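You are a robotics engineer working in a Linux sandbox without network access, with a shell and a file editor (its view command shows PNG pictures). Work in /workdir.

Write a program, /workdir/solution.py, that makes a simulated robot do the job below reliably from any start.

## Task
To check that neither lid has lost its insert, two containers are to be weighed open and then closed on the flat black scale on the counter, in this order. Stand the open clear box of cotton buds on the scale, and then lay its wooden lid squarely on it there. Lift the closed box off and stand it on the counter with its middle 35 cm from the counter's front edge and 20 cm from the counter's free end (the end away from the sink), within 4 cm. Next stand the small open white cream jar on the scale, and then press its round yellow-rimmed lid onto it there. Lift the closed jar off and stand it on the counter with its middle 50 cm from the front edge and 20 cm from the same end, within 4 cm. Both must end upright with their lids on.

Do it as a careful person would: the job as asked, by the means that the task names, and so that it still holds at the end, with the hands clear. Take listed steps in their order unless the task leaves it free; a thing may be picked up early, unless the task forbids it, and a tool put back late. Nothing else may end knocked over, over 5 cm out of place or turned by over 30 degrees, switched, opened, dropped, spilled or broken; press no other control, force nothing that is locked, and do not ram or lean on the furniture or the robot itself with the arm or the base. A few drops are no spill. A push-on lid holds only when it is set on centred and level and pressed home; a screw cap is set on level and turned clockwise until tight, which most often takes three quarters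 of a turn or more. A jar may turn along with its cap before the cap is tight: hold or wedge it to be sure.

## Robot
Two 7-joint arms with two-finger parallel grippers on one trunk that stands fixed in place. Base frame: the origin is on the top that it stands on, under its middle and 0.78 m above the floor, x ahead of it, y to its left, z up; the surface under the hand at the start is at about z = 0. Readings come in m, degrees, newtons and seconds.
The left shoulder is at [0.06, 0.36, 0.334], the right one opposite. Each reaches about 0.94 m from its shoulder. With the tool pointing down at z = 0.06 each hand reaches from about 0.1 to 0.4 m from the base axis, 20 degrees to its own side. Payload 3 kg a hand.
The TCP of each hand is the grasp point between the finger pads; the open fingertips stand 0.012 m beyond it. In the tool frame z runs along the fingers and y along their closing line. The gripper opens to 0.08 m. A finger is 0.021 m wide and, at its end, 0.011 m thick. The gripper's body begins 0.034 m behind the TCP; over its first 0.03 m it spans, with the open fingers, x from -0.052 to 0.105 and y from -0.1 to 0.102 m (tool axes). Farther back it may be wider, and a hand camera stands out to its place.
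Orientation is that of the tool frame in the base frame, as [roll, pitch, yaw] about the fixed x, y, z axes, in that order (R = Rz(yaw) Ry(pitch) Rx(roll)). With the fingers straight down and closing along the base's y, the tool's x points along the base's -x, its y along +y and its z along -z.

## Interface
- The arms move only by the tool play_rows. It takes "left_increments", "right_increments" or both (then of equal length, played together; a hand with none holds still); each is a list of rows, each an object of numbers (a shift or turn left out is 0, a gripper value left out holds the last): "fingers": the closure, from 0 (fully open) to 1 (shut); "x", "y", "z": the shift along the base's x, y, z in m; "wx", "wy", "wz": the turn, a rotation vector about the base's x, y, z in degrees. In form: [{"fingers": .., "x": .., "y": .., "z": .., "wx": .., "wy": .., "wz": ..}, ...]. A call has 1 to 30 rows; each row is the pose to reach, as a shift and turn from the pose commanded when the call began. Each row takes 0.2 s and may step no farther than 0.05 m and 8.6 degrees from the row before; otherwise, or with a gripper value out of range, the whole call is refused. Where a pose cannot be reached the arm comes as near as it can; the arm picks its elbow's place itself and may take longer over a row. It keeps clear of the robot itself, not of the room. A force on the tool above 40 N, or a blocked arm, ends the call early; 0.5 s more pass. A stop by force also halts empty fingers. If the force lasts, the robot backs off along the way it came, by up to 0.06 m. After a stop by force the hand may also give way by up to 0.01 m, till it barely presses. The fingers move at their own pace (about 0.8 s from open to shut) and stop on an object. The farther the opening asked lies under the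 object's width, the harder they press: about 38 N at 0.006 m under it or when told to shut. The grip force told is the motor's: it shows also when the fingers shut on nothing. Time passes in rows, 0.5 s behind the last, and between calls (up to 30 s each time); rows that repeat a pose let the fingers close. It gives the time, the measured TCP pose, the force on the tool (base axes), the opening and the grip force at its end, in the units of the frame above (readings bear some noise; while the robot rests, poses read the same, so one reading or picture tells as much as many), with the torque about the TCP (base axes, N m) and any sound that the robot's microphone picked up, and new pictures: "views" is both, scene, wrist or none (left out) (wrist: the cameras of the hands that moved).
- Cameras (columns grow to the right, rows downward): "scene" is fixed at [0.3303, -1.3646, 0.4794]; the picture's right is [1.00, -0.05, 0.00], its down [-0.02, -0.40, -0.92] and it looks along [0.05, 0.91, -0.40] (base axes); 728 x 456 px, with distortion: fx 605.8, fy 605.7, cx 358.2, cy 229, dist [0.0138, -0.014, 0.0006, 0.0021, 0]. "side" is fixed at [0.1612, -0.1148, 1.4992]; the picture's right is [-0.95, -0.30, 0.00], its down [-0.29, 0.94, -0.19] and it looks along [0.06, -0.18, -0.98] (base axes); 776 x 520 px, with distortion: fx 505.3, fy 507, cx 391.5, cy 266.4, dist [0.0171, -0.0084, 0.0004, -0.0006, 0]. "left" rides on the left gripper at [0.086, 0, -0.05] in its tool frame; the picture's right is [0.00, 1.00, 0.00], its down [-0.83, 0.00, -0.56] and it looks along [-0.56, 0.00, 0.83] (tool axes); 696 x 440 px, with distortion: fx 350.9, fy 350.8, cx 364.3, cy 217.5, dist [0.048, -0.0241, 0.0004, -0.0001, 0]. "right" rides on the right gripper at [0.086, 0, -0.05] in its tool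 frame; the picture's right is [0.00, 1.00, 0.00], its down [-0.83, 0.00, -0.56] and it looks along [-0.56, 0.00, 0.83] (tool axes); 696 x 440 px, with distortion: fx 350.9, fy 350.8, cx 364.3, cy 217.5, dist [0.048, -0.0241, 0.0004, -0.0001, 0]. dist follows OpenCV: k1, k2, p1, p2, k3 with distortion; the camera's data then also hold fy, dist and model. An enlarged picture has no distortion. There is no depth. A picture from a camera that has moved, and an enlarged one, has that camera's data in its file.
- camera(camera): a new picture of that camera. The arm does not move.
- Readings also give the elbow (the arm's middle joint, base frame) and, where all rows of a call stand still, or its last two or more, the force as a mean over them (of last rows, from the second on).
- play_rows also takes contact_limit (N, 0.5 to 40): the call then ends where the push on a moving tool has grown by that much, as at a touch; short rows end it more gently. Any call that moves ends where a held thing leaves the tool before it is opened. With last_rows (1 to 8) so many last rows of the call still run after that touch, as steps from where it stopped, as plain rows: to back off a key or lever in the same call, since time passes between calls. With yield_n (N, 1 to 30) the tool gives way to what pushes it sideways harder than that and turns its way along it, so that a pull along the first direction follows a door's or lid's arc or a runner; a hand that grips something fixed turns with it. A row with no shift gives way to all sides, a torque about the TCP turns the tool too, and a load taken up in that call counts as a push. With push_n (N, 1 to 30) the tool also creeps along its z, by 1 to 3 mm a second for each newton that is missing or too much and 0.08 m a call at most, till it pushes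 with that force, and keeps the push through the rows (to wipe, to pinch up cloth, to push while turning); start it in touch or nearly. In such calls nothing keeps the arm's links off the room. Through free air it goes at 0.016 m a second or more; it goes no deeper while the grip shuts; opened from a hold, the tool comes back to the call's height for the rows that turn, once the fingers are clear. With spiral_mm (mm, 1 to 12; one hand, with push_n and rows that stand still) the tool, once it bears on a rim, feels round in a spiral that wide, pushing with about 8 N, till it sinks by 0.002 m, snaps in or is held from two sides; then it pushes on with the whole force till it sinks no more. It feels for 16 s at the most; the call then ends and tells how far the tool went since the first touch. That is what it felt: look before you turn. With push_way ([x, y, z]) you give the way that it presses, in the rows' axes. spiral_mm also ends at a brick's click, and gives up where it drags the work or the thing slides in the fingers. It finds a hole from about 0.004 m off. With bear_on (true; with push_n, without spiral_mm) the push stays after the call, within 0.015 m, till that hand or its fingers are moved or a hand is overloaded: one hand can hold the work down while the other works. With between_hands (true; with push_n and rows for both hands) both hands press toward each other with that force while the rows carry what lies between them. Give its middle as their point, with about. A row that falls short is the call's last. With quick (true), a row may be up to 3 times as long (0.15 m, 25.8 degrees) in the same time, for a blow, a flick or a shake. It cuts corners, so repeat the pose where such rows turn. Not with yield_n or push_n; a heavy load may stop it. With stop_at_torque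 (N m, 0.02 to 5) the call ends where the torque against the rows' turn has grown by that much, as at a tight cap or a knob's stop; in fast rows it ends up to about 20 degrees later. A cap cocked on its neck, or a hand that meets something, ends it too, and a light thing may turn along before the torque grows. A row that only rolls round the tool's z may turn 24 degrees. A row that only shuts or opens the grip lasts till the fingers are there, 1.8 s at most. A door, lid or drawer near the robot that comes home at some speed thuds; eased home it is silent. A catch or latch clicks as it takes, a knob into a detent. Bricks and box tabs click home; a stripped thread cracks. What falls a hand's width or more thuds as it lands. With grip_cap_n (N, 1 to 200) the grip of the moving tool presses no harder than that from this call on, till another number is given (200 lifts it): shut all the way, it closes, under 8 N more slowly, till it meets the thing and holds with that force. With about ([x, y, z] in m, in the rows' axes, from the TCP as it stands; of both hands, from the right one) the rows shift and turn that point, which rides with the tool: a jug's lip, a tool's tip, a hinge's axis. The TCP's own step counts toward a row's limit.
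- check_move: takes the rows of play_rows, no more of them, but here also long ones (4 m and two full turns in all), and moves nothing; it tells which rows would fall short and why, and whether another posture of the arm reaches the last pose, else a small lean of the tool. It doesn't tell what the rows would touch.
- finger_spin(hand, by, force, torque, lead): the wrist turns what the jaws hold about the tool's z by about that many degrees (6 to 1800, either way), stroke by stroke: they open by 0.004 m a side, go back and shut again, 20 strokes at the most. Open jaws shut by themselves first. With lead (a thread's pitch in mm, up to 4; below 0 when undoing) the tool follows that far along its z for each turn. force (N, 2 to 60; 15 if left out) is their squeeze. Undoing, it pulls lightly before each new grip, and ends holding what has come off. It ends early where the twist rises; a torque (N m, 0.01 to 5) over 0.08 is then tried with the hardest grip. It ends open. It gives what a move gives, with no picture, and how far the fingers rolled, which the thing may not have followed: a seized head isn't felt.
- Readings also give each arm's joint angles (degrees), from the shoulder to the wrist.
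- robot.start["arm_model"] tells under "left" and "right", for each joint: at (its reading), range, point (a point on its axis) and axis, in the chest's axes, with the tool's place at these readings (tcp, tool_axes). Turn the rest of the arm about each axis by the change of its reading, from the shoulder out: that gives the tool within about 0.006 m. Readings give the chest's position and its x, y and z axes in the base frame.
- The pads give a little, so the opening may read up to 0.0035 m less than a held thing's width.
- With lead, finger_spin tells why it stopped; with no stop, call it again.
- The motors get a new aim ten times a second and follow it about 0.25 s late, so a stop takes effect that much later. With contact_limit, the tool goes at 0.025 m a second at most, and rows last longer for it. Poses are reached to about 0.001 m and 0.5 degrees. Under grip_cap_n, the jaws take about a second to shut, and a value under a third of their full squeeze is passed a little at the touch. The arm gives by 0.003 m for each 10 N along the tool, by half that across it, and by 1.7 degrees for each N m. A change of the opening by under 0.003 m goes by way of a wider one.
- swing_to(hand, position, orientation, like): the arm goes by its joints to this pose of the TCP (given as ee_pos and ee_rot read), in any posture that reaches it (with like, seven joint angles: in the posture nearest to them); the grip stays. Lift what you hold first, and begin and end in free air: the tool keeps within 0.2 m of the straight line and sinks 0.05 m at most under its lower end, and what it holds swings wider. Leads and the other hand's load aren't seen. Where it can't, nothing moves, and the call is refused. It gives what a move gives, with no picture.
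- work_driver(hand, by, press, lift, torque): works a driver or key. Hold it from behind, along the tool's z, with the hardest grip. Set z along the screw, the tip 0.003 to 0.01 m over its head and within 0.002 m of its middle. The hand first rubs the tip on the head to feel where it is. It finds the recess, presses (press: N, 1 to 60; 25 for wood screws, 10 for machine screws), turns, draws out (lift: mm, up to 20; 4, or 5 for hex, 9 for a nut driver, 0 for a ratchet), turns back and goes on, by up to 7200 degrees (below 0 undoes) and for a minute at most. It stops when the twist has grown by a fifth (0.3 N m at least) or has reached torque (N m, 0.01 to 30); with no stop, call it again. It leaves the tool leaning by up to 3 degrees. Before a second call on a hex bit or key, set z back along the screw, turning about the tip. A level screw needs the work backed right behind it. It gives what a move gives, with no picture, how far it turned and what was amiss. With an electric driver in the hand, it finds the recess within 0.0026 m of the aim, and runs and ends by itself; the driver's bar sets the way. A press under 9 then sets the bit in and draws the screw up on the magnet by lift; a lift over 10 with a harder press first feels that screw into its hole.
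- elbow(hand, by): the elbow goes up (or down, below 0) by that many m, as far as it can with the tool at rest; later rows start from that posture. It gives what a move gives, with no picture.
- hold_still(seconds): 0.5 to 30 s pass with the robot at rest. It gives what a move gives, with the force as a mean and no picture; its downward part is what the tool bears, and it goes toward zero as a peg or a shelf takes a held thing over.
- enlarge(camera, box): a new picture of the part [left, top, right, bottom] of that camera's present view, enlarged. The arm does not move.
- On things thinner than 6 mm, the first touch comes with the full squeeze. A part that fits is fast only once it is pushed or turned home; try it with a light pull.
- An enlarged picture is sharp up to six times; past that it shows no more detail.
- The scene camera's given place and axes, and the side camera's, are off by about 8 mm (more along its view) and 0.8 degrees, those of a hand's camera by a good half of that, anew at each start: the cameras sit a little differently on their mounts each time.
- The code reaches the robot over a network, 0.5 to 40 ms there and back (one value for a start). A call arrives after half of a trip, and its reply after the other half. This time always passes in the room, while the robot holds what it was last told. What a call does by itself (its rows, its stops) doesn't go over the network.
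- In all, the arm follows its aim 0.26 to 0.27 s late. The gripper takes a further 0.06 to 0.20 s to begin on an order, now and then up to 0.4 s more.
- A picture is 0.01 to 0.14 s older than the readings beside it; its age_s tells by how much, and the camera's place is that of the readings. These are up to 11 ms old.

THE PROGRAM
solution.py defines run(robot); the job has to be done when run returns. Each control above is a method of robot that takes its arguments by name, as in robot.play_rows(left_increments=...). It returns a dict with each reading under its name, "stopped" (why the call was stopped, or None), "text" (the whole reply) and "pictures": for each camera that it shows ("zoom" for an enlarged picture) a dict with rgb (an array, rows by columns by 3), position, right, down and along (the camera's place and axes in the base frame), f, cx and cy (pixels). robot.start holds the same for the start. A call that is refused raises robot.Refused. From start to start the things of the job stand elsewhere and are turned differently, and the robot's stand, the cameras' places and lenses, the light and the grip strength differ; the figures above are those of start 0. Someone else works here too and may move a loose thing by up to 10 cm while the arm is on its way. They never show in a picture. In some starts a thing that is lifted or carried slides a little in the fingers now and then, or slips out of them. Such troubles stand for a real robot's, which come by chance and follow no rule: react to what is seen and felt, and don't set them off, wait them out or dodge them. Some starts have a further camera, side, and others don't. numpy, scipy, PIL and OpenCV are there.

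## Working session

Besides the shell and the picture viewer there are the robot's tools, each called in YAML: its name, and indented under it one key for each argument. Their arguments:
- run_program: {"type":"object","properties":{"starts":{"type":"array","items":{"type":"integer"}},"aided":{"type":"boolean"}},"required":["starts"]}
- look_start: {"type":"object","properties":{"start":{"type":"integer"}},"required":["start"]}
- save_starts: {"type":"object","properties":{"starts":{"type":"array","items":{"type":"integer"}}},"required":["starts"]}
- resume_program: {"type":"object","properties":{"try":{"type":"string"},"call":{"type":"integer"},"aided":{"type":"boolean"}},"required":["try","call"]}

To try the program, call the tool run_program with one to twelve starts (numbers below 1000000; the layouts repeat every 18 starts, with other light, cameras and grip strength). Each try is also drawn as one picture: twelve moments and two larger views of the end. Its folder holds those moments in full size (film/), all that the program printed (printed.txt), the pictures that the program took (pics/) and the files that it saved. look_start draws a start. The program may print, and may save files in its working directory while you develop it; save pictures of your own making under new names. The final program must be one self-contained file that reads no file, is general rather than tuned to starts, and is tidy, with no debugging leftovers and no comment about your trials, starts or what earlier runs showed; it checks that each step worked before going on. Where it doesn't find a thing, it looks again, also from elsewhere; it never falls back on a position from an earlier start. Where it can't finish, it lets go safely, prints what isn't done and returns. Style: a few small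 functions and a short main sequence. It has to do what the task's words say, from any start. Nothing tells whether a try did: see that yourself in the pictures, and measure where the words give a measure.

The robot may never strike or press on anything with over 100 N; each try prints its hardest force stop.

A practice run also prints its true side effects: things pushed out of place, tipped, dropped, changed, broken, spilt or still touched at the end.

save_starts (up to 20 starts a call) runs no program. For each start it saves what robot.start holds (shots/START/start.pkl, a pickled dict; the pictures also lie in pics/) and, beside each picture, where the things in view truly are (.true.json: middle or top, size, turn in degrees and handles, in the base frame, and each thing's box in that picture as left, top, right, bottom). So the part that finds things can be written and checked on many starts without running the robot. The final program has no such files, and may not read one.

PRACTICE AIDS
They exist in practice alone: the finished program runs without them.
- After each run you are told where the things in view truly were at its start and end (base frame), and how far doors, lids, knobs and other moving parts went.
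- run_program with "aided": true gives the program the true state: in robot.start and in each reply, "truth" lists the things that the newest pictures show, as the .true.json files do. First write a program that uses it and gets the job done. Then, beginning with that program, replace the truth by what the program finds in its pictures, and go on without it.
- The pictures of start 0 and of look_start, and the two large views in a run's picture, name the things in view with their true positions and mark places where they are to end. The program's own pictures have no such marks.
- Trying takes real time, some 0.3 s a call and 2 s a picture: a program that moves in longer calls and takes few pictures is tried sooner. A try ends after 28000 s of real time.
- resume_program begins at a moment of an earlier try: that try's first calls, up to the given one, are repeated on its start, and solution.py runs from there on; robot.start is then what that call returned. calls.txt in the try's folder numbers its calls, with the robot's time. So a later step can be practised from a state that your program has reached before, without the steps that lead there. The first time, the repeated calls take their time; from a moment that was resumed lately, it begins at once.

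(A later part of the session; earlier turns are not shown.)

```bash
cd /workdir && wc -l main.py && sed -n 1,330p main.py
```

```text
960 main.py
"""Weigh a box of cotton buds and a cream jar, open and closed, and stand them at their places.

A hand's pose is [x, y, z, heading, lean]: its camera looks along the heading, and a positive lean
points the fingers that way. A thing's place is [x, y, height of its underside, yaw].
Lengths are in m and angles in degrees.
"""
import warnings
from collections import namedtuple
from contextlib import suppress
from itertools import product

import cv2
import numpy as np
from scipy import ndimage, spatial
from scipy.spatial.transform import Rotation

# A level outline: half length, half width (None for a circle) and height above the underside.
Ring = namedtuple("Ring", "a b z")
# body: the thing's size; mark: the patch that it is known by; least: the match that counts as found.
Kind = namedtuple("Kind", "body mark least")
KINDS = {
    "scale": Kind(Ring(0.15, 0.15, 0.024), Ring(0.15, 0.15, 0.024), 0.55),
    "box": Kind(Ring(0.045, 0.035, 0.04), Ring(0.036, 0.03, 0.006), 0.55),
    "wooden lid": Kind(Ring(0.046, 0.036, 0.011), Ring(0.046, 0.036, 0.011), 0.38),
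    "jar": Kind(Ring(0.032, None, 0.049), Ring(0.031, None, 0.047), 0.3),
    "yellow lid": Kind(Ring(0.036, None, 0.01), Ring(0.036, None, 0.01), 0.33),
}
OUTLINES = {
    "box": [Ring(0.0443, 0.0344, 0.002), Ring(0.0443, 0.0344, 0.04)],
    "wooden lid": [Ring(0.0453, 0.0353, 0.0043), Ring(0.0453, 0.0353, 0.011)],
    "cream": [Ring(0.031, None, 0.049)],
    "jar": [Ring(0.031, None, 0.008), Ring(0.032, None, 0.049)],
    "yellow lid": [Ring(0.0346, None, 0.001), Ring(0.0346, None, 0.0087), Ring(0.0331, None, 0.01)],
}
# The TCP lies z above the underside and off the middle by ahead (see ahead()); gap is the width that
# is held, and turn the heading's angle to the thing's length. A thing's first grip is its best.
Grip = namedtuple("Grip", "z ahead leans gap turn", defaults=[0])
GRIPS = {
    "box": [Grip(0.022, 0, (0, 15, -15), 0.0695),
            *(Grip(0.03, wall, (0, 15, -15), 0.001, turn)
              for wall, turn in ((0.044j, 90), (-0.044j, 90), (0.034j, 0), (-0.034j, 0)))],
    "wooden lid": [Grip(0.016, 0, (0,), 0.071)],
    "jar": [Grip(0.036, 0, (0, 15, -15, -25, -35, -45), 0.063),
            Grip(0.043, 0, (0, 10, -10, 20, -20, 30, -30, 40, -40, -50, -60), 0.063)],
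    "yellow lid": [Grip(0.0145, 0, (0,), 0.071)],
}
PRESSES = [Grip(0.024, 0, (0, 15), 0), Grip(0.024, -0.022, (15, 30, 45), 0)]
# A lid goes on front edge first, tipped by lean and so far above its seat, and slides that edge against
# the rim: a lid that plugs in slides forward, one that reaches round the rim slides back.
Hook = namedtuple("Hook", "edge lean above slide")
# seat: the shut lid's underside above the container's; snaps: the lid is pressed home and then holds;
# grip: on the closed container; goal: from the front edge and the free end.
Pair = namedtuple("Pair", "container lid seat hook snaps grip goal")
PAIRS = (
    # The loose wooden lid overhangs, so the closed box is taken by its end, from under the lid.
    Pair("box", "wooden lid", 0.0357, Hook(0.041, 4, 0.0013, 0.003), False,
         Grip(0.0185, 0.0405, (-50,), 0.0695), (0.35, 0.20)),
    Pair("jar", "yellow lid", 0.043, Hook(0.033, 7, 0.003, -0.003), True,
         Grip(0.046, 0, (0, 15, -15), 0.071), (0.50, 0.20)),
)
SEATS = {pair.lid: pair.seat for pair in PAIRS}
# What a thing may come to lean on when it slips from the fingers.
PROPS = [(name, "scale") for name in GRIPS] + [(pair.lid, pair.container) for pair in PAIRS]
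NUDGE = Grip(0.016, 0, (0,), 0)
Plan = namedtuple("Plan", "arm grip way grasp carry")
SCALE_TOP = KINDS["scale"].body.z
CRUISE = 0.30
BERTHS = (0.06, 0)
CELL = 0.005
UP = np.array([0, 0, 1.0, 0, 0])
COMPASS = [np.array([np.cos(angle), np.sin(angle), 0, 0]) for angle in np.radians(range(0, 360, 15))]
ROW, COLUMN = np.mgrid[:440, :696]
FINGERS = (ROW > 290) & (abs(COLUMN - 364) > 90) & (abs(COLUMN - 364) < 1.3 * ROW - 160)


class Trouble(Exception):
    """A step did not go as planned."""


# ---------------------------------------------------------------- seeing

def grid(x0, x1, y0, y1, step, z):
    return np.stack(np.meshgrid(np.arange(x0, x1, step), np.arange(y0, y1, step), [z],
                                indexing="ij"), -1)[:, :, 0]


def ramp(value, zero, one):
    return np.clip((value - zero) / (one - zero), 0, 1)


def blur(image, sigma):
    return cv2.GaussianBlur(np.ascontiguousarray(image), (0, 0), sigma)


def depth_in(ring, x, y, yaw):
    """How far points, given from the ring's middle, lie inside it."""
    if ring.b is None:
        return ring.a - np.hypot(x, y)
    turned = (x + 1j * y) * np.exp(-1j * np.radians(yaw))
    return np.minimum(ring.a - abs(turned.real), ring.b - abs(turned.imag))


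def around(place, reach):
    return place[0] - reach, place[0] + reach, place[1] - reach, place[1] + reach


class Picture:
    """A hand camera's picture, with the counter's colour scaled to 1."""

    def __init__(self, data, white, shift):
        self.rgb = data["rgb"].astype(np.float32) / white
        self.axes = np.array([data["right"], data["down"], data["along"]])
        self.place = data["position"] + shift @ self.axes
        self.f, self.centre, self.dist = data["f"], np.array([data["cx"], data["cy"]]), data["dist"]

    def project(self, points):
        seen = (points - self.place) @ self.axes.T
        xy = seen[..., :2] / np.maximum(seen[..., 2:], 1e-3)
        r2 = np.minimum((xy ** 2).sum(-1, keepdims=True), 2.5)
        return xy * (1 + self.dist[0] * r2 + self.dist[1] * r2 ** 2) * self.f + self.centre

    def sample(self, pixels, hide=FINGERS):
        rgb = np.where(hide[..., None], np.float32("nan"), self.rgb)
        return cv2.remap(rgb, pixels.astype(np.float32), None, cv2.INTER_LINEAR, borderValue=(np.nan,) * 3)

    def plan_view(self, points):
        return self.sample(self.project(points))


def counter_colour(shots):
    pixels = np.concatenate([shot["rgb"][:280:4, ::4].reshape(-1, 3) for shot in shots])
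    grey = pixels.mean(1)
    return np.median(pixels[grey >= np.median(grey)], 0).astype(np.float32)


def mount_shift(shots):
    """How far the camera sits from its given place, from where it sees the open, dark fingertips."""
    light = np.max([blur(shot["rgb"].max(2), 0.8) for shot in shots], 0)
    dark = FINGERS & (light < np.percentile(light[300:, 100:600], [4, 50]) @ [0.45, 0.55])
    labels, count = ndimage.label(ndimage.binary_opening(dark, iterations=2))
    if count < 2:
        raise Trouble("the fingertips are not seen")
    boxes = ndimage.find_objects(labels)
    left, right = sorted((boxes[i] for i in np.argsort(np.bincount(labels.ravel())[1:])[-2:]),
                         key=lambda box: box[1].start)
    corners = np.array([[left[1].stop, left[0].start], [right[1].start, right[0].start]]) - 0.5
    xy = (corners - [shots[0]["cx"], shots[0]["cy"]]) / shots[0]["f"]
    xy /= 1 + shots[0]["dist"][0] * (xy ** 2).sum(1, keepdims=True)
    return np.array([0, 0.034, 0.103]) - np.append(xy.mean(0), 1) * 0.08 / (xy[1, 0] - xy[0, 0])


def likeness(name, view):
    """How much each pixel of a plan view looks like the named thing, from 0 to about 1.

    The box is known by the stripes of its buds; there the number is complex, at twice their yaw.
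    """
    if name == "box":
        grey = view.mean(-1)
        slope = np.dot(np.stack(np.gradient(blur(grey, 0.5) - blur(grey, 1.3)), -1), [1, 1j])
        stripes = (slope / (abs(slope) + 0.006)) ** 2
        return -stripes / 0.6 * ramp(blur(grey, 1.5), 0.18, 0.33)
    r, g, b = np.moveaxis(blur(view, 0.6), -1, 0) + 0.02
    warm, red = (r - b) / r, (r - g) / r
    hue, cream = red / np.maximum(warm, 0.1), warm - 3 * abs(red - warm / 3)
    return {"scale": ramp(g, 0.55, 0.35),
            "wooden lid": ramp(warm, 0.2, 0.45) * ramp(hue, 0.24, 0.32),
            "yellow lid": ramp(warm, 0.25, 0.6) * ramp(hue, 0.4, 0.32),
            "jar": ramp(cream, 0.01, 0.08) * ramp(warm, 0.4, 0.3) * ramp(g, 0.2, 0.4)}[name]


def match(name, pictures, area, z):
    """Score and place of the best match for a thing whose underside is at z."""
    mark, step, band = KINDS[name].mark, {"scale": 0.004, "box": 0.0015}.get(name, 0.002), 0.012
    points = grid(*area, step, z + mark.z)
    cue = np.nanmean([likeness(name, picture.plan_view(points)) for picture in pictures], 0)
    reach = int((np.hypot(mark.a, mark.b or 0) + 2 * band) / step)
    x, y = np.mgrid[-reach:reach + 1, -reach:reach + 1] * step
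    found = []
    for yaw in range(-90, 90, 6) if mark.b and mark.b != mark.a else [0]:
        depth = depth_in(mark, x, y, yaw)
        inside = (depth > 0) & (depth < (0.011 if name == "yellow lid" else 1))
        border = (depth > -band) & ~inside
        turned = cue * np.exp(-2j * np.radians(yaw) * (name == "box"))
        kernel = inside / inside.sum() - border / border.sum()
        score = cv2.filter2D(np.nan_to_num(turned.real).astype(np.float32), -1, kernel)
        found.append((score.max(), np.array([*points.reshape(-1, 3)[score.argmax(), :2], z, yaw])))
    return max(found, key=lambda item: item[0])


def detect(name, pictures, area, heights, demand=1.0):
    score, place = max((match(name, pictures, area, z) for z in heights), key=lambda item: item[0])
    return place if score > demand * KINDS[name].least else None


def outline_points(rings, place=(0, 0, 0, 0)):
    """Points all round the rings of a thing at this place."""
    circle = np.exp(2j * np.pi * np.arange(48) / 48)
    square = np.array([1, 1 + 1j, 1j, -1 + 1j, -1, -1 - 1j, -1j, 1 - 1j])
    points = [(p.real, p.imag, ring.z) for ring in rings
              for p in (ring.a * circle if ring.b is None else ring.a * square.real + 1j * ring.b * square.imag)]
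    return Rotation.from_euler("z", place[3], True).apply(points) + place[:3]


def contrast(outline, rgb, on_scale):
    """A measure of colour that is higher inside the named outline than around it."""
    r, g, b = np.moveaxis(rgb, -1, 0)
    if outline == "box":
        return np.minimum(g, 0.4) if on_scale else 6 * (g - r) - g
    return g if outline == "jar" else r - b


def fit(picture, outline, place, free_z=False):
    """Refine a place so that the thing's outline lies on the picture's edges; also the share that does."""
    rings = OUTLINES[outline]
    slack = np.array([0.001, 0.001, 0.001 * free_z, 1.0 * bool(rings[0].b)])
    offsets = np.arange(-30, 30.1, 0.25)

    def hull(change):
        return spatial.ConvexHull(picture.project(outline_points(rings, place + change * slack)))

    def outside(change, pixels):
        sides = hull(change).equations
        return pixels @ sides[:, :2].T + sides[:, 2]

    for span in (7, 2, 1, 0.5):
        shape = hull(np.zeros(4))
        corners = shape.points[np.append(shape.vertices, shape.vertices[0])]
        along = np.append(0, np.cumsum(np.linalg.norm(np.diff(corners, axis=0), axis=1)))
        spots = np.stack([np.interp(np.linspace(0, along[-1], 160), along, c) for c in corners.T], -1)
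        outward = shape.equations[outside(np.zeros(4), spots).argmax(1), :2]
        rgb = picture.sample(spots[:, None] + offsets[:, None] * outward[:, None], hide=ROW < 0)
        profiles = contrast(outline, rgb, place[2] > SCALE_TOP / 2)
        drop = np.nan_to_num(-ndimage.gaussian_filter(profiles, (1, 5), order=(0, 1), mode="nearest"))
        # The edge of one bright bud must not outweigh those of two clear walls.
        edge = np.sqrt(drop.clip(0, np.percentile(drop.max(1), 30) if outline == "box" and span > 2 else 1))
        motion = np.array([-outside(change, spots).max(1) for change in np.eye(4)])
        changes = np.array(list(product(*(np.linspace(-span, span, 11) if s else [0] for s in slack))))
        index = np.round((changes @ motion - offsets[0]) * 4).astype(int).clip(0, len(offsets) - 1)
        best = edge[np.arange(len(spots)), index].sum(1).argmax()
        place = place + changes[best] * slack
    close = drop[:, abs(offsets) < 5]
    return place, np.mean((abs(close.argmax(1) - close.shape[1] // 2) < 7) & (close.max(1) > 0))


def lock_on(picture, outline, starts, free_z):
    """The best fit that can be had from several rough places, and its share."""
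    fits = [fit(picture, outline, fit(picture, outline, start, free_z)[0], free_z) for start in starts]
    return max(fits, key=lambda item: item[1])


def held_place(picture, name, gripped):
    """The place of a lid in the fingers; its height is the one it was gripped at, unless it has slid down."""
    slid = fit(picture, name, gripped, free_z=True)[0]
    return slid if slid[2] < gripped[2] - 0.0012 else fit(picture, name, gripped)[0]


def counter_corner(pictures, scale):
    """x of the counter's front edge and y of its free end: the long lines that all views agree on."""
    points = grid(scale[0] - 0.6, scale[0] + 0.35, scale[1] - 0.8, scale[1] + 0.8, 0.003, 0)
    slopes = np.abs([np.gradient(blur(picture.plan_view(points).mean(-1), 1.5)) for picture in pictures])
    across, along = np.nan_to_num(np.nanmean(slopes, 0))
    x, y = points[:, 0, 0], points[0, :, 1]
    fronts = np.median(across[:, abs(y - scale[1]) < 0.45], 1) * (x < scale[0] - 0.17)
    front = x[fronts.argmax()]
    ends = np.percentile(along[x > front], 35, 0) * (abs(y - scale[1]) > 0.17)
    if min(fronts.max(), ends.max()) < 0.004:
        raise Trouble("the counter's edges are not seen")
    return front, y[ends.argmax()]


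def stereo_points(one, other, points):
    """Points above the counter, from two pictures that were taken side by side."""
    one, other = sorted((one, other), key=lambda picture: picture.place[1])
    a, b = (picture.plan_view(points).mean(-1) * 160 for picture in (one, other))
    matcher = cv2.StereoSGBM_create(-4, 64, 5, 200, 1600, 1, 31, 12, 60, 2)
    shift = matcher.compute(*(np.nan_to_num(view).clip(0, 255).astype(np.uint8) for view in (a, b))) / 16
    row, column = np.nonzero((shift > 3) & (abs(cv2.Sobel(blur(a, 1), -1, 1, 0)) > 16))
    shift = shift[row, column]
    alike = abs(a[row, column] - blur(b, 0.8)[row, np.round(column - shift).astype(int)]) < 25
    shift = shift * (points[0, 1, 1] - points[0, 0, 1])
    rise = shift / (shift + other.place[1] - one.place[1])
    return (points[row, column] + (one.place - points[row, column]) * rise[:, None])[alike]


def without_specks(mask, least):
    labels, count = ndimage.label(ndimage.binary_dilation(mask))
    return mask & (np.bincount(labels[mask], minlength=count + 1)[labels] >= least)


def height_map(strips, cells):
    """How high things stand on each cell, where two pairs of pictures agree; the back wall is filled in."""
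    x, y = cells[:, 0, 0], cells[0, :, 1]
    points = grid(x[0], x[-1] + 0.3, y[0] - 0.3, y[-1] + 0.3, 0.0022, 0)
    clouds = [stereo_points(*pair, points) for strip in strips for pair in zip(strip, strip[1:])]
    # Close to the trunk, what stands high is the moving arm itself.
    clouds = [cloud[(cloud[:, 0] > 0.2) | (cloud[:, 2] < 0.12)] for cloud in clouds]
    bins = [np.append(x, x[-1] + CELL) - CELL / 2, np.append(y, y[-1] + CELL) - CELL / 2, np.arange(0, 0.25, 0.01)]
    hits = [np.histogramdd(cloud, bins)[0] > 0 for cloud in clouds]
    solid = np.any(hits, 0) & (sum(ndimage.maximum_filter(hit, 3).astype(int) for hit in hits) >= 2)
    heights = (without_specks(solid, 12) * (bins[2][1:] * 1.1 + 0.005)).max(2)
    votes = sum(hit[:, :, 2:].sum((1, 2)) for hit in hits)
    farthest = np.nonzero(votes > 0.3 * votes.max())[0][-1]
    heights[np.argmax(votes * (x > x[farthest] - 0.03)):] = 1
    return heights


# ---------------------------------------------------------------- moving

def rotation(poses):
    poses = np.asarray(poses, float)
    return Rotation.from_euler("yz", np.stack([180 - poses[..., 4], poses[..., 3]], -1), True)


def dense(path, step=0.04):
    """The poses along a path after its first, in steps that one row may take."""
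    legs = []
    for a, b in zip(path, path[1:]):
        count = max(np.linalg.norm((b - a)[:3]) / step, np.linalg.norm((b - a)[3:]) / 7, 1)
        legs.append(np.linspace(a, b, int(np.ceil(count)) + 1)[1:])
    return np.concatenate(legs)


def at_height(pose, z):
    return np.array([*pose[:2], z, *pose[3:]])


def ahead(pose, distance):
    """The pose shifted along its heading; the imaginary part of the distance goes to its left."""
    shift = distance * np.exp(1j * np.radians(pose[3]))
    return pose + [shift.real, shift.imag, 0, 0, 0]
```

```bash
cd /workdir && sed -n 330,660p main.py
```

```text
    return pose + [shift.real, shift.imag, 0, 0, 0]


def tipped(pose, hook):
    """The pose leaned back about the front edge of the lid that hangs under it."""
    moved = complex(hook.edge, -0.015) * (1 - np.exp(-1j * np.radians(hook.lean)))
    return ahead(pose, moved.real) + [0, 0, moved.imag, 0, -hook.lean]


def seen_from(pose, place):
    """Where a place lies from a pose, as the distance that ahead() takes, and how far it is turned."""
    distance = complex(*(place[:2] - pose[:2])) / np.exp(1j * np.radians(pose[3]))
    return distance, (place[3] - pose[3] + 90) % 180 - 90


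def squared(place, pose):
    """Fingers centre and square an oblong thing, so the pose that held it corrects a place near it."""
    distance, turn = seen_from(pose, place)
    if abs(distance.imag) > 0.003 or abs(turn) > 3:
        return place
    return np.array([*ahead(pose, distance.real)[:2], place[2], place[3] - turn])


def hover(pose):
    """The pose from which the hand looks at, enters and leaves a grasp."""
    return pose + 0.025 * UP - 0.05 * np.append(rotation(pose).apply([0, 0, 1]), [0, 0])


def block(*spans):
    return np.array(list(product(*(np.linspace(a, b, int((b - a) / 0.025) + 2) for a, b in spans))))


HAND = np.concatenate([
    block((-0.011, 0.011), (0.04, 0.052), (-0.034, 0.012)),
    block((-0.011, 0.011), (-0.052, -0.04), (-0.034, 0.012)),
    block((-0.032, 0.032), (-0.102, 0.102), (-0.1, -0.034)),
    block((-0.052, 0.105), (-0.04, 0.04), (-0.09, -0.034)),
    block((-0.048, 0.048), (-0.048, 0.048), (-0.25, -0.11)),
])


class Arm:
    def __init__(self, robot, name):
        self.robot, self.name, self.side = robot, name, 1 if name == "left" else -1
        self.shoulder = np.add(robot.start["chest position"], robot.start["arm_model"][name]["point"][0])
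        self.home = np.array([0.33, 0.38 * self.side, 0.48, 0, -34])
        self.white = self.shift = self.posture = self.trail = None
        self.snapped = False
        self.note(robot.start, 0)

    def note(self, reply, heading):
        """Take over the readings, with the heading counted in the turn nearest to the given one."""
        self.reply, self.gap = reply, reply[self.name + "_finger_gap"]
        self.snapped |= "heard: snap" in reply["text"]
        self.turn = Rotation.from_euler("xyz", reply[self.name + "_ee_rot"], True)
        x, y, z = self.turn.as_matrix().T
        heading += (np.degrees(np.arctan2(-y[0], y[1])) - heading + 180) % 360 - 180
        self.pose = np.array([*reply[self.name + "_ee_pos"], heading, np.degrees(np.arctan2(-x[2], -z[2]))])

    def rows(self, poses):
        rows, last = [], np.zeros(3)
        for pose in poses:
            turn = (rotation(pose) * self.turn.inv()).as_rotvec(degrees=True)
            other_way = turn * (1 - 360 / max(np.linalg.norm(turn), 1))
            last = min(turn, other_way, key=lambda option: np.linalg.norm(option - last))
            rows.append(dict(zip(("x", "y", "z", "wx", "wy", "wz"), map(float, (*(pose - self.pose)[:3], *last)))))
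        return {self.name + "_increments": rows}

    def reaches(self, path):
        return "short" not in self.robot.check_move(**self.rows(path))["text"]

    def play(self, poses, **options):
        self.note(self.robot.play_rows(**self.rows(poses), **options), self.pose[3] / 2 + poses[-1][3] / 2)
        if "left the tool" in (self.reply["stopped"] or ""):
            self.trail = None
            raise Trouble(f"the {self.name} hand lost what it held")
        return self.reply["stopped"]

    def go(self, *path, step=0.04, **options):
        poses = dense([self.pose, *path, path[-1], path[-1]], step)
        parts = np.array_split(poses, -(-len(poses) // 30))
        for part in parts:
            stopped = self.play(part, **(options if part is parts[-1] else {}))
            if stopped or np.linalg.norm((self.pose - part[-1])[:3]) > 0.02:
                raise Trouble(f"the {self.name} hand did not arrive: {stopped or 'out of reach'}")

    def settle(self, pose):
        """Correct the small error that a longer move leaves."""
        for _ in range(4):
            if np.linalg.norm((self.pose - pose)[:3]) > 0.0005:
                self.play([pose])

    def touch(self, pose, force=4):
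        """Go slowly toward a pose; tells whether something stopped the hand, twice at the same place."""
        for _ in range(4):
            start, poses = self.pose, dense([self.pose, pose], 0.002)
            if not self.play([*poses[:-20:10], *poses[-20:]], contact_limit=force):
                return False
            if np.linalg.norm((self.pose - start)[:3]) < 0.001:
                break
        return True

    def grip(self, closure):
        self.trail = None
        self.note(self.robot.play_rows(**{self.name + "_increments": [{"fingers": closure}] * 2}), self.pose[3])

    def put_back(self):
        """Take the held thing back the way it came and set it down."""
        poses = dense(self.trail)
        self.go(*poses[np.linalg.norm((poses - self.pose)[:, :3], axis=1).argmin()::-1])
        self.touch(self.trail[0] - 0.003 * UP)
        self.grip(0)

    def hook_on(self, hook, seated):
        """Bring the held lid's front edge against the rim, level the lid and let it sink under a light push."""
        low = seated + hook.above * UP
        start, end = (tipped(ahead(low, way * hook.slide), hook) for way in (-1, 1))
        above = start + 0.008 * UP
        self.go(at_height(self.pose, max(above[2], self.pose[2] - 0.01)), above)
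        self.settle(above)
        self.touch(start)
        self.play([*np.linspace(self.pose, end, 5)[1:], *np.linspace(end, ahead(low, 0.75 * hook.slide), 6)])
        self.play([self.pose] * 8, push_n=4)

    def seat(self, pair, seated):
        """Put the held lid on and press it home; where it stays up on the rim, try a little to the side."""
        self.snapped, limit = False, seated[2] + 0.002
        for shift in (0, 0.002j, -0.002j, -pair.hook.slide, pair.hook.slide, 0):
            self.hook_on(pair.hook, ahead(seated, shift))
            # The lid may have slid in the fingers, so it also counts as sunk well under where it met the rim.
            limit = max(limit, self.pose[2] - 0.0035)
            met = self.touch(at_height(self.pose, seated[2] - 0.007), 12 if pair.snaps else 3)
            if self.snapped or (met and seated[2] - 0.004 < self.pose[2] < limit):
                return
        raise Trouble(f"the {pair.lid} does not go on")

    def shoot(self, *path, step=0.04):
        self.go(*path, step=step, views="wrist")
        return self.reply["pictures"][self.name]

    def picture(self, *path, step=0.04):
        return Picture(self.shoot(*path, step=step), self.white, self.shift)

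    def azimuth(self, points):
        return np.degrees(np.arctan2(points[..., 1] - self.shoulder[1], points[..., 0] - self.shoulder[0]))

    def arc(self, a, b):
        """Poses after a, up to b, that keep their distance from the shoulder rather than cut past it."""
        poses = np.linspace(a, b, 5)
        radius = np.linspace(*(np.linalg.norm(p[:2] - self.shoulder[:2]) for p in (a, b)), 5)
        angle = np.radians(np.linspace(self.azimuth(a), self.azimuth(b), 5))
        poses[:, :2] = self.shoulder[:2] + radius[:, None] * np.stack([np.cos(angle), np.sin(angle)], -1)
        return list(poses[1:])

    def over(self, pose):
        """The way from here to above a pose, at a height that clears everything on the counter."""
        start = at_height(self.pose, max(self.pose[2], CRUISE))
        return [start, *self.arc(start, at_height(pose, max(pose[2], CRUISE)))]

    def strain(self, room, path, load=None):
        """How near a path comes to things and to the arm's limits; infinite if it is not fit to try."""
        poses = dense([path[0], *path], 0.025)
        axes = rotation(poses).as_matrix()
        along = axes[:, :, 2]
        flange = poses[:, :3] - 0.207 * along
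        out = np.cross(along, np.cross(flange - self.shoulder, along))
        wrist = flange - 0.088 * out / np.linalg.norm(out, axis=1, keepdims=True)
        span = np.linalg.norm(wrist - self.shoulder, axis=1)
        twist = abs(self.side * (poses[:, 3] - self.azimuth(flange)) + 45).max()
        if span.min() < 0.215 or span.max() > 0.695 or twist > 150:
            return np.inf
        body = HAND if load is None else np.concatenate([HAND, load])
        clear = min(room(poses[:, None, :3] + body @ axes.transpose(0, 2, 1)).min(),
                    room(wrist - [0, 0, 0.04]).min() - 0.05)
        if clear < 0.009:
            return np.inf
        return 0.03 / min(clear, 0.05) + (abs(span - 0.45).max() / 0.25) ** 4 + (twist / 150) ** 4


def cheapest(options, cost, count=None):
    """The options of finite cost, the cheapest first."""
    rated = sorted(((cost(option), option) for option in options), key=lambda item: item[0])
    return [option for price, option in rated if price < np.inf][:count]


def grasps(body, grip, place):
    """All poses of a hand that hold a thing at this place; one of free yaw (NaN) may lie any way."""
    free = body.b is None or np.isnan(place[3])
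    headings = np.arange(-270, 270, 15) if free else (place[3] + grip.turn) % 180 + np.arange(-360, 360, 180)
    return [ahead(np.array([*place[:2], place[2] + grip.z, heading, lean]), grip.ahead)
            for heading in headings for lean in grip.leans]


def load_points(body, grip, lean):
    """The held thing's corners in the tool's axes, with some room under it."""
    points = outline_points([body._replace(z=-0.008), body])[::1 if body.b else 4]
    pose = ahead(np.array([0, 0, grip.z, grip.turn, lean]), grip.ahead)
    return rotation(pose).inv().apply(points - pose[:3])


def vias(pose):
    """The pose itself, and poses that lead out sideways from a tight spot beside the trunk."""
    return [pose + [dx, dy, 0, 0, 0] for dx, dy in ((0, 0), (0.1, 0), (0.2, 0), (0.15, 0.06), (0.15, -0.06))]


def approaches(arm, room, pose):
    """Paths from the hand's home to a pose, the easiest first."""
    paths = [[arm.home, *arm.arc(arm.home, at_height(via, CRUISE)), via, pose] for via in vias(pose)]
    return cheapest(paths, lambda path: arm.strain(room, path) + 2 * np.linalg.norm(path[-1] - path[-2]), 3)


def carries(arm, room, grasp, ends, load, lifts):
    """Paths that lift a thing and bring it over one of the end poses, as low and as direct as can be."""
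    def path(end, via, lift, bend):
        top = at_height(grasp, grasp[2] + lift)
        via, high = at_height(via, top[2]), at_height(end, max(top[2], end[2] + 0.015))
        middle = bend * np.array(arm.arc(via, high)) + (1 - bend) * np.linspace(via, high, 5)[1:]
        middle[:, 2] = top[2], high[2], high[2], high[2]
        return [top, via, *middle, end]

    paths = [path(*choice) for choice in product(ends, vias(grasp), lifts, (0, 1))]
    return cheapest(paths, lambda p: arm.strain(room, p[:-1], load) + 20 * (p[0][2] - grasp[2])
                    + 3 * np.linalg.norm(p[1] - p[0]) + abs(p[-1][3] - grasp[3]) / 180, 4)


# ---------------------------------------------------------------- the job

class Job:
    def __init__(self, robot):
        self.robot = robot
        self.arms = [Arm(robot, "left"), Arm(robot, "right")]
        self.places, self.let_go = {}, {}
        self.pressed, self.tilted, self.tried = set(), set(), []
        self.corner = self.cells = self.heights = None

    def seeing(self):
        """The arms whose cameras have been measured in."""
        return [arm for arm in self.arms if arm.shift is not None]

    def support(self, place):
        return SCALE_TOP * (abs(place - self.places["scale"])[:2].max() < KINDS["scale"].body.a)

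    def on_pan(self, place):
        return abs(place - self.places["scale"])[:2].max() < 0.06

    def pan(self, yaw=np.nan):
        return np.array([*self.places["scale"][:2], SCALE_TOP, yaw])

    def goal(self, pair):
        front, end = self.corner
        inward = np.sign(self.places["scale"][1] - end)
        return np.array([front + pair.goal[0], end + pair.goal[1] * inward, 0, np.nan])

    def spare_place(self):
        room = self.room()
        return max((self.goal(pair) + [x, 0, 0, 0] for pair in PAIRS for x in (0, 0.12)),
                   key=lambda place: room(place[:3]))

    def covered(self, pair):
        """Whether the lid lies on top of its container, well or badly."""
        lid, container = self.places.get(pair.lid), self.places.get(pair.container)
        if lid is None or container is None:
            return lid is not None and lid[2] > self.support(lid) + pair.seat / 2
        return depth_in(KINDS[pair.container].body, *(lid - container)[:2], container[3]) > -0.01

    def shut(self, pair):
        """Whether the lid was felt going home on the scale, and is seen to be still on."""
        return pair.lid in self.pressed and self.covered(pair) and (pair.snaps or pair.lid not in self.tilted)

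    def done(self, pair):
        return self.shut(pair) and np.linalg.norm((self.places[pair.lid] - self.goal(pair))[:2]) < 0.02

    # Looking over the counter.

    def find_scale(self):
        pictures = []
        for inward in (0, 0.24):
            for arm in self.arms:
                shot = arm.shoot(arm.home - [0, inward * arm.side, 0, 0, 0])
                pictures.append(Picture(shot, counter_colour([shot]), np.zeros(3)))
                arm.go(arm.home)
            place = detect("scale", pictures, (-0.1, 0.8, -1.1, 1.1), [0])
            if place is not None:
                return place
        raise Trouble("the scale is not found")

    def sweep(self, arm, middle):
        """Two strips of pictures over the arm's share of the counter around this y."""
        stops = [y for y in middle + np.arange(-0.36, 0.49, 0.12) if -0.1 < y * arm.side < 0.86]
        if len(stops) < 3:
            return []
        strips = [[arm.shoot(np.array([x, y, 0.46, 0, lean])) for y in order]
                  for x, lean, order in ((0.36, -45, stops), (0.46, -10, stops[::-1]))]
        arm.go(arm.home)
        if arm.shift is None:
            arm.white, arm.shift = counter_colour(sum(strips, [])), mount_shift(sum(strips, []))
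        return [[Picture(shot, arm.white, arm.shift) for shot in strip] for strip in strips]

    def survey(self, offset):
        """Find the scale, the counter's edges, what stands in the way and the things of the job."""
        scale = self.places["scale"] if self.places else self.find_scale()
        self.read_survey([strip for arm in self.arms for strip in self.sweep(arm, scale[1] + offset)], scale)

    def read_survey(self, strips, scale):
        pictures = sum(strips, [])
        self.corner = counter_corner(pictures, scale)
        self.cells = grid(-0.2, 0.85, scale[1] - 0.7, scale[1] + 0.9, CELL, 0)
        self.heights = height_map(strips, self.cells)
        wall = self.cells[(self.heights == 1).all(1).argmax(), 0, 0]
        area = (self.corner[0], wall, scale[1] - 0.5, scale[1] + 0.7)
        self.places = {"scale": match("scale", pictures, area, 0)[1]}
        for pair in PAIRS:
            self.locate(pair.lid, pictures, area, [0, pair.seat])
            if not self.shut(pair):
                self.locate(pair.container, pictures, area, [0])
        for name, place in self.places.items():
            body = KINDS[name].body
            self.heights[self.covers(body, place, 0.02) & (self.heights < place[2] + body.z + 0.04)] = 0
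            self.heights[self.covers(body, place, 0.008) & (self.heights < 1)] = 0
        self.heights *= without_specks(self.heights > 0, 8)

    def locate(self, name, pictures, area, seats):
        """Note the place of a thing that lies at one of these heights above the counter or the scale."""
        place = detect(name, pictures, area, [seat + SCALE_TOP / 2 for seat in seats])
        if place is not None:
            self.places[name] = max((match(name, pictures, around(place, 0.09), seat + self.support(place))
                                     for seat in seats), key=lambda item: item[0])[1]

    def spot(self, picture, name, guess):
        """Find a thing close up, near where it is expected, and note its place and whether it is tilted."""
        place = detect(name, [picture], around(guess, 0.15), [guess[2]], 0.6)
```

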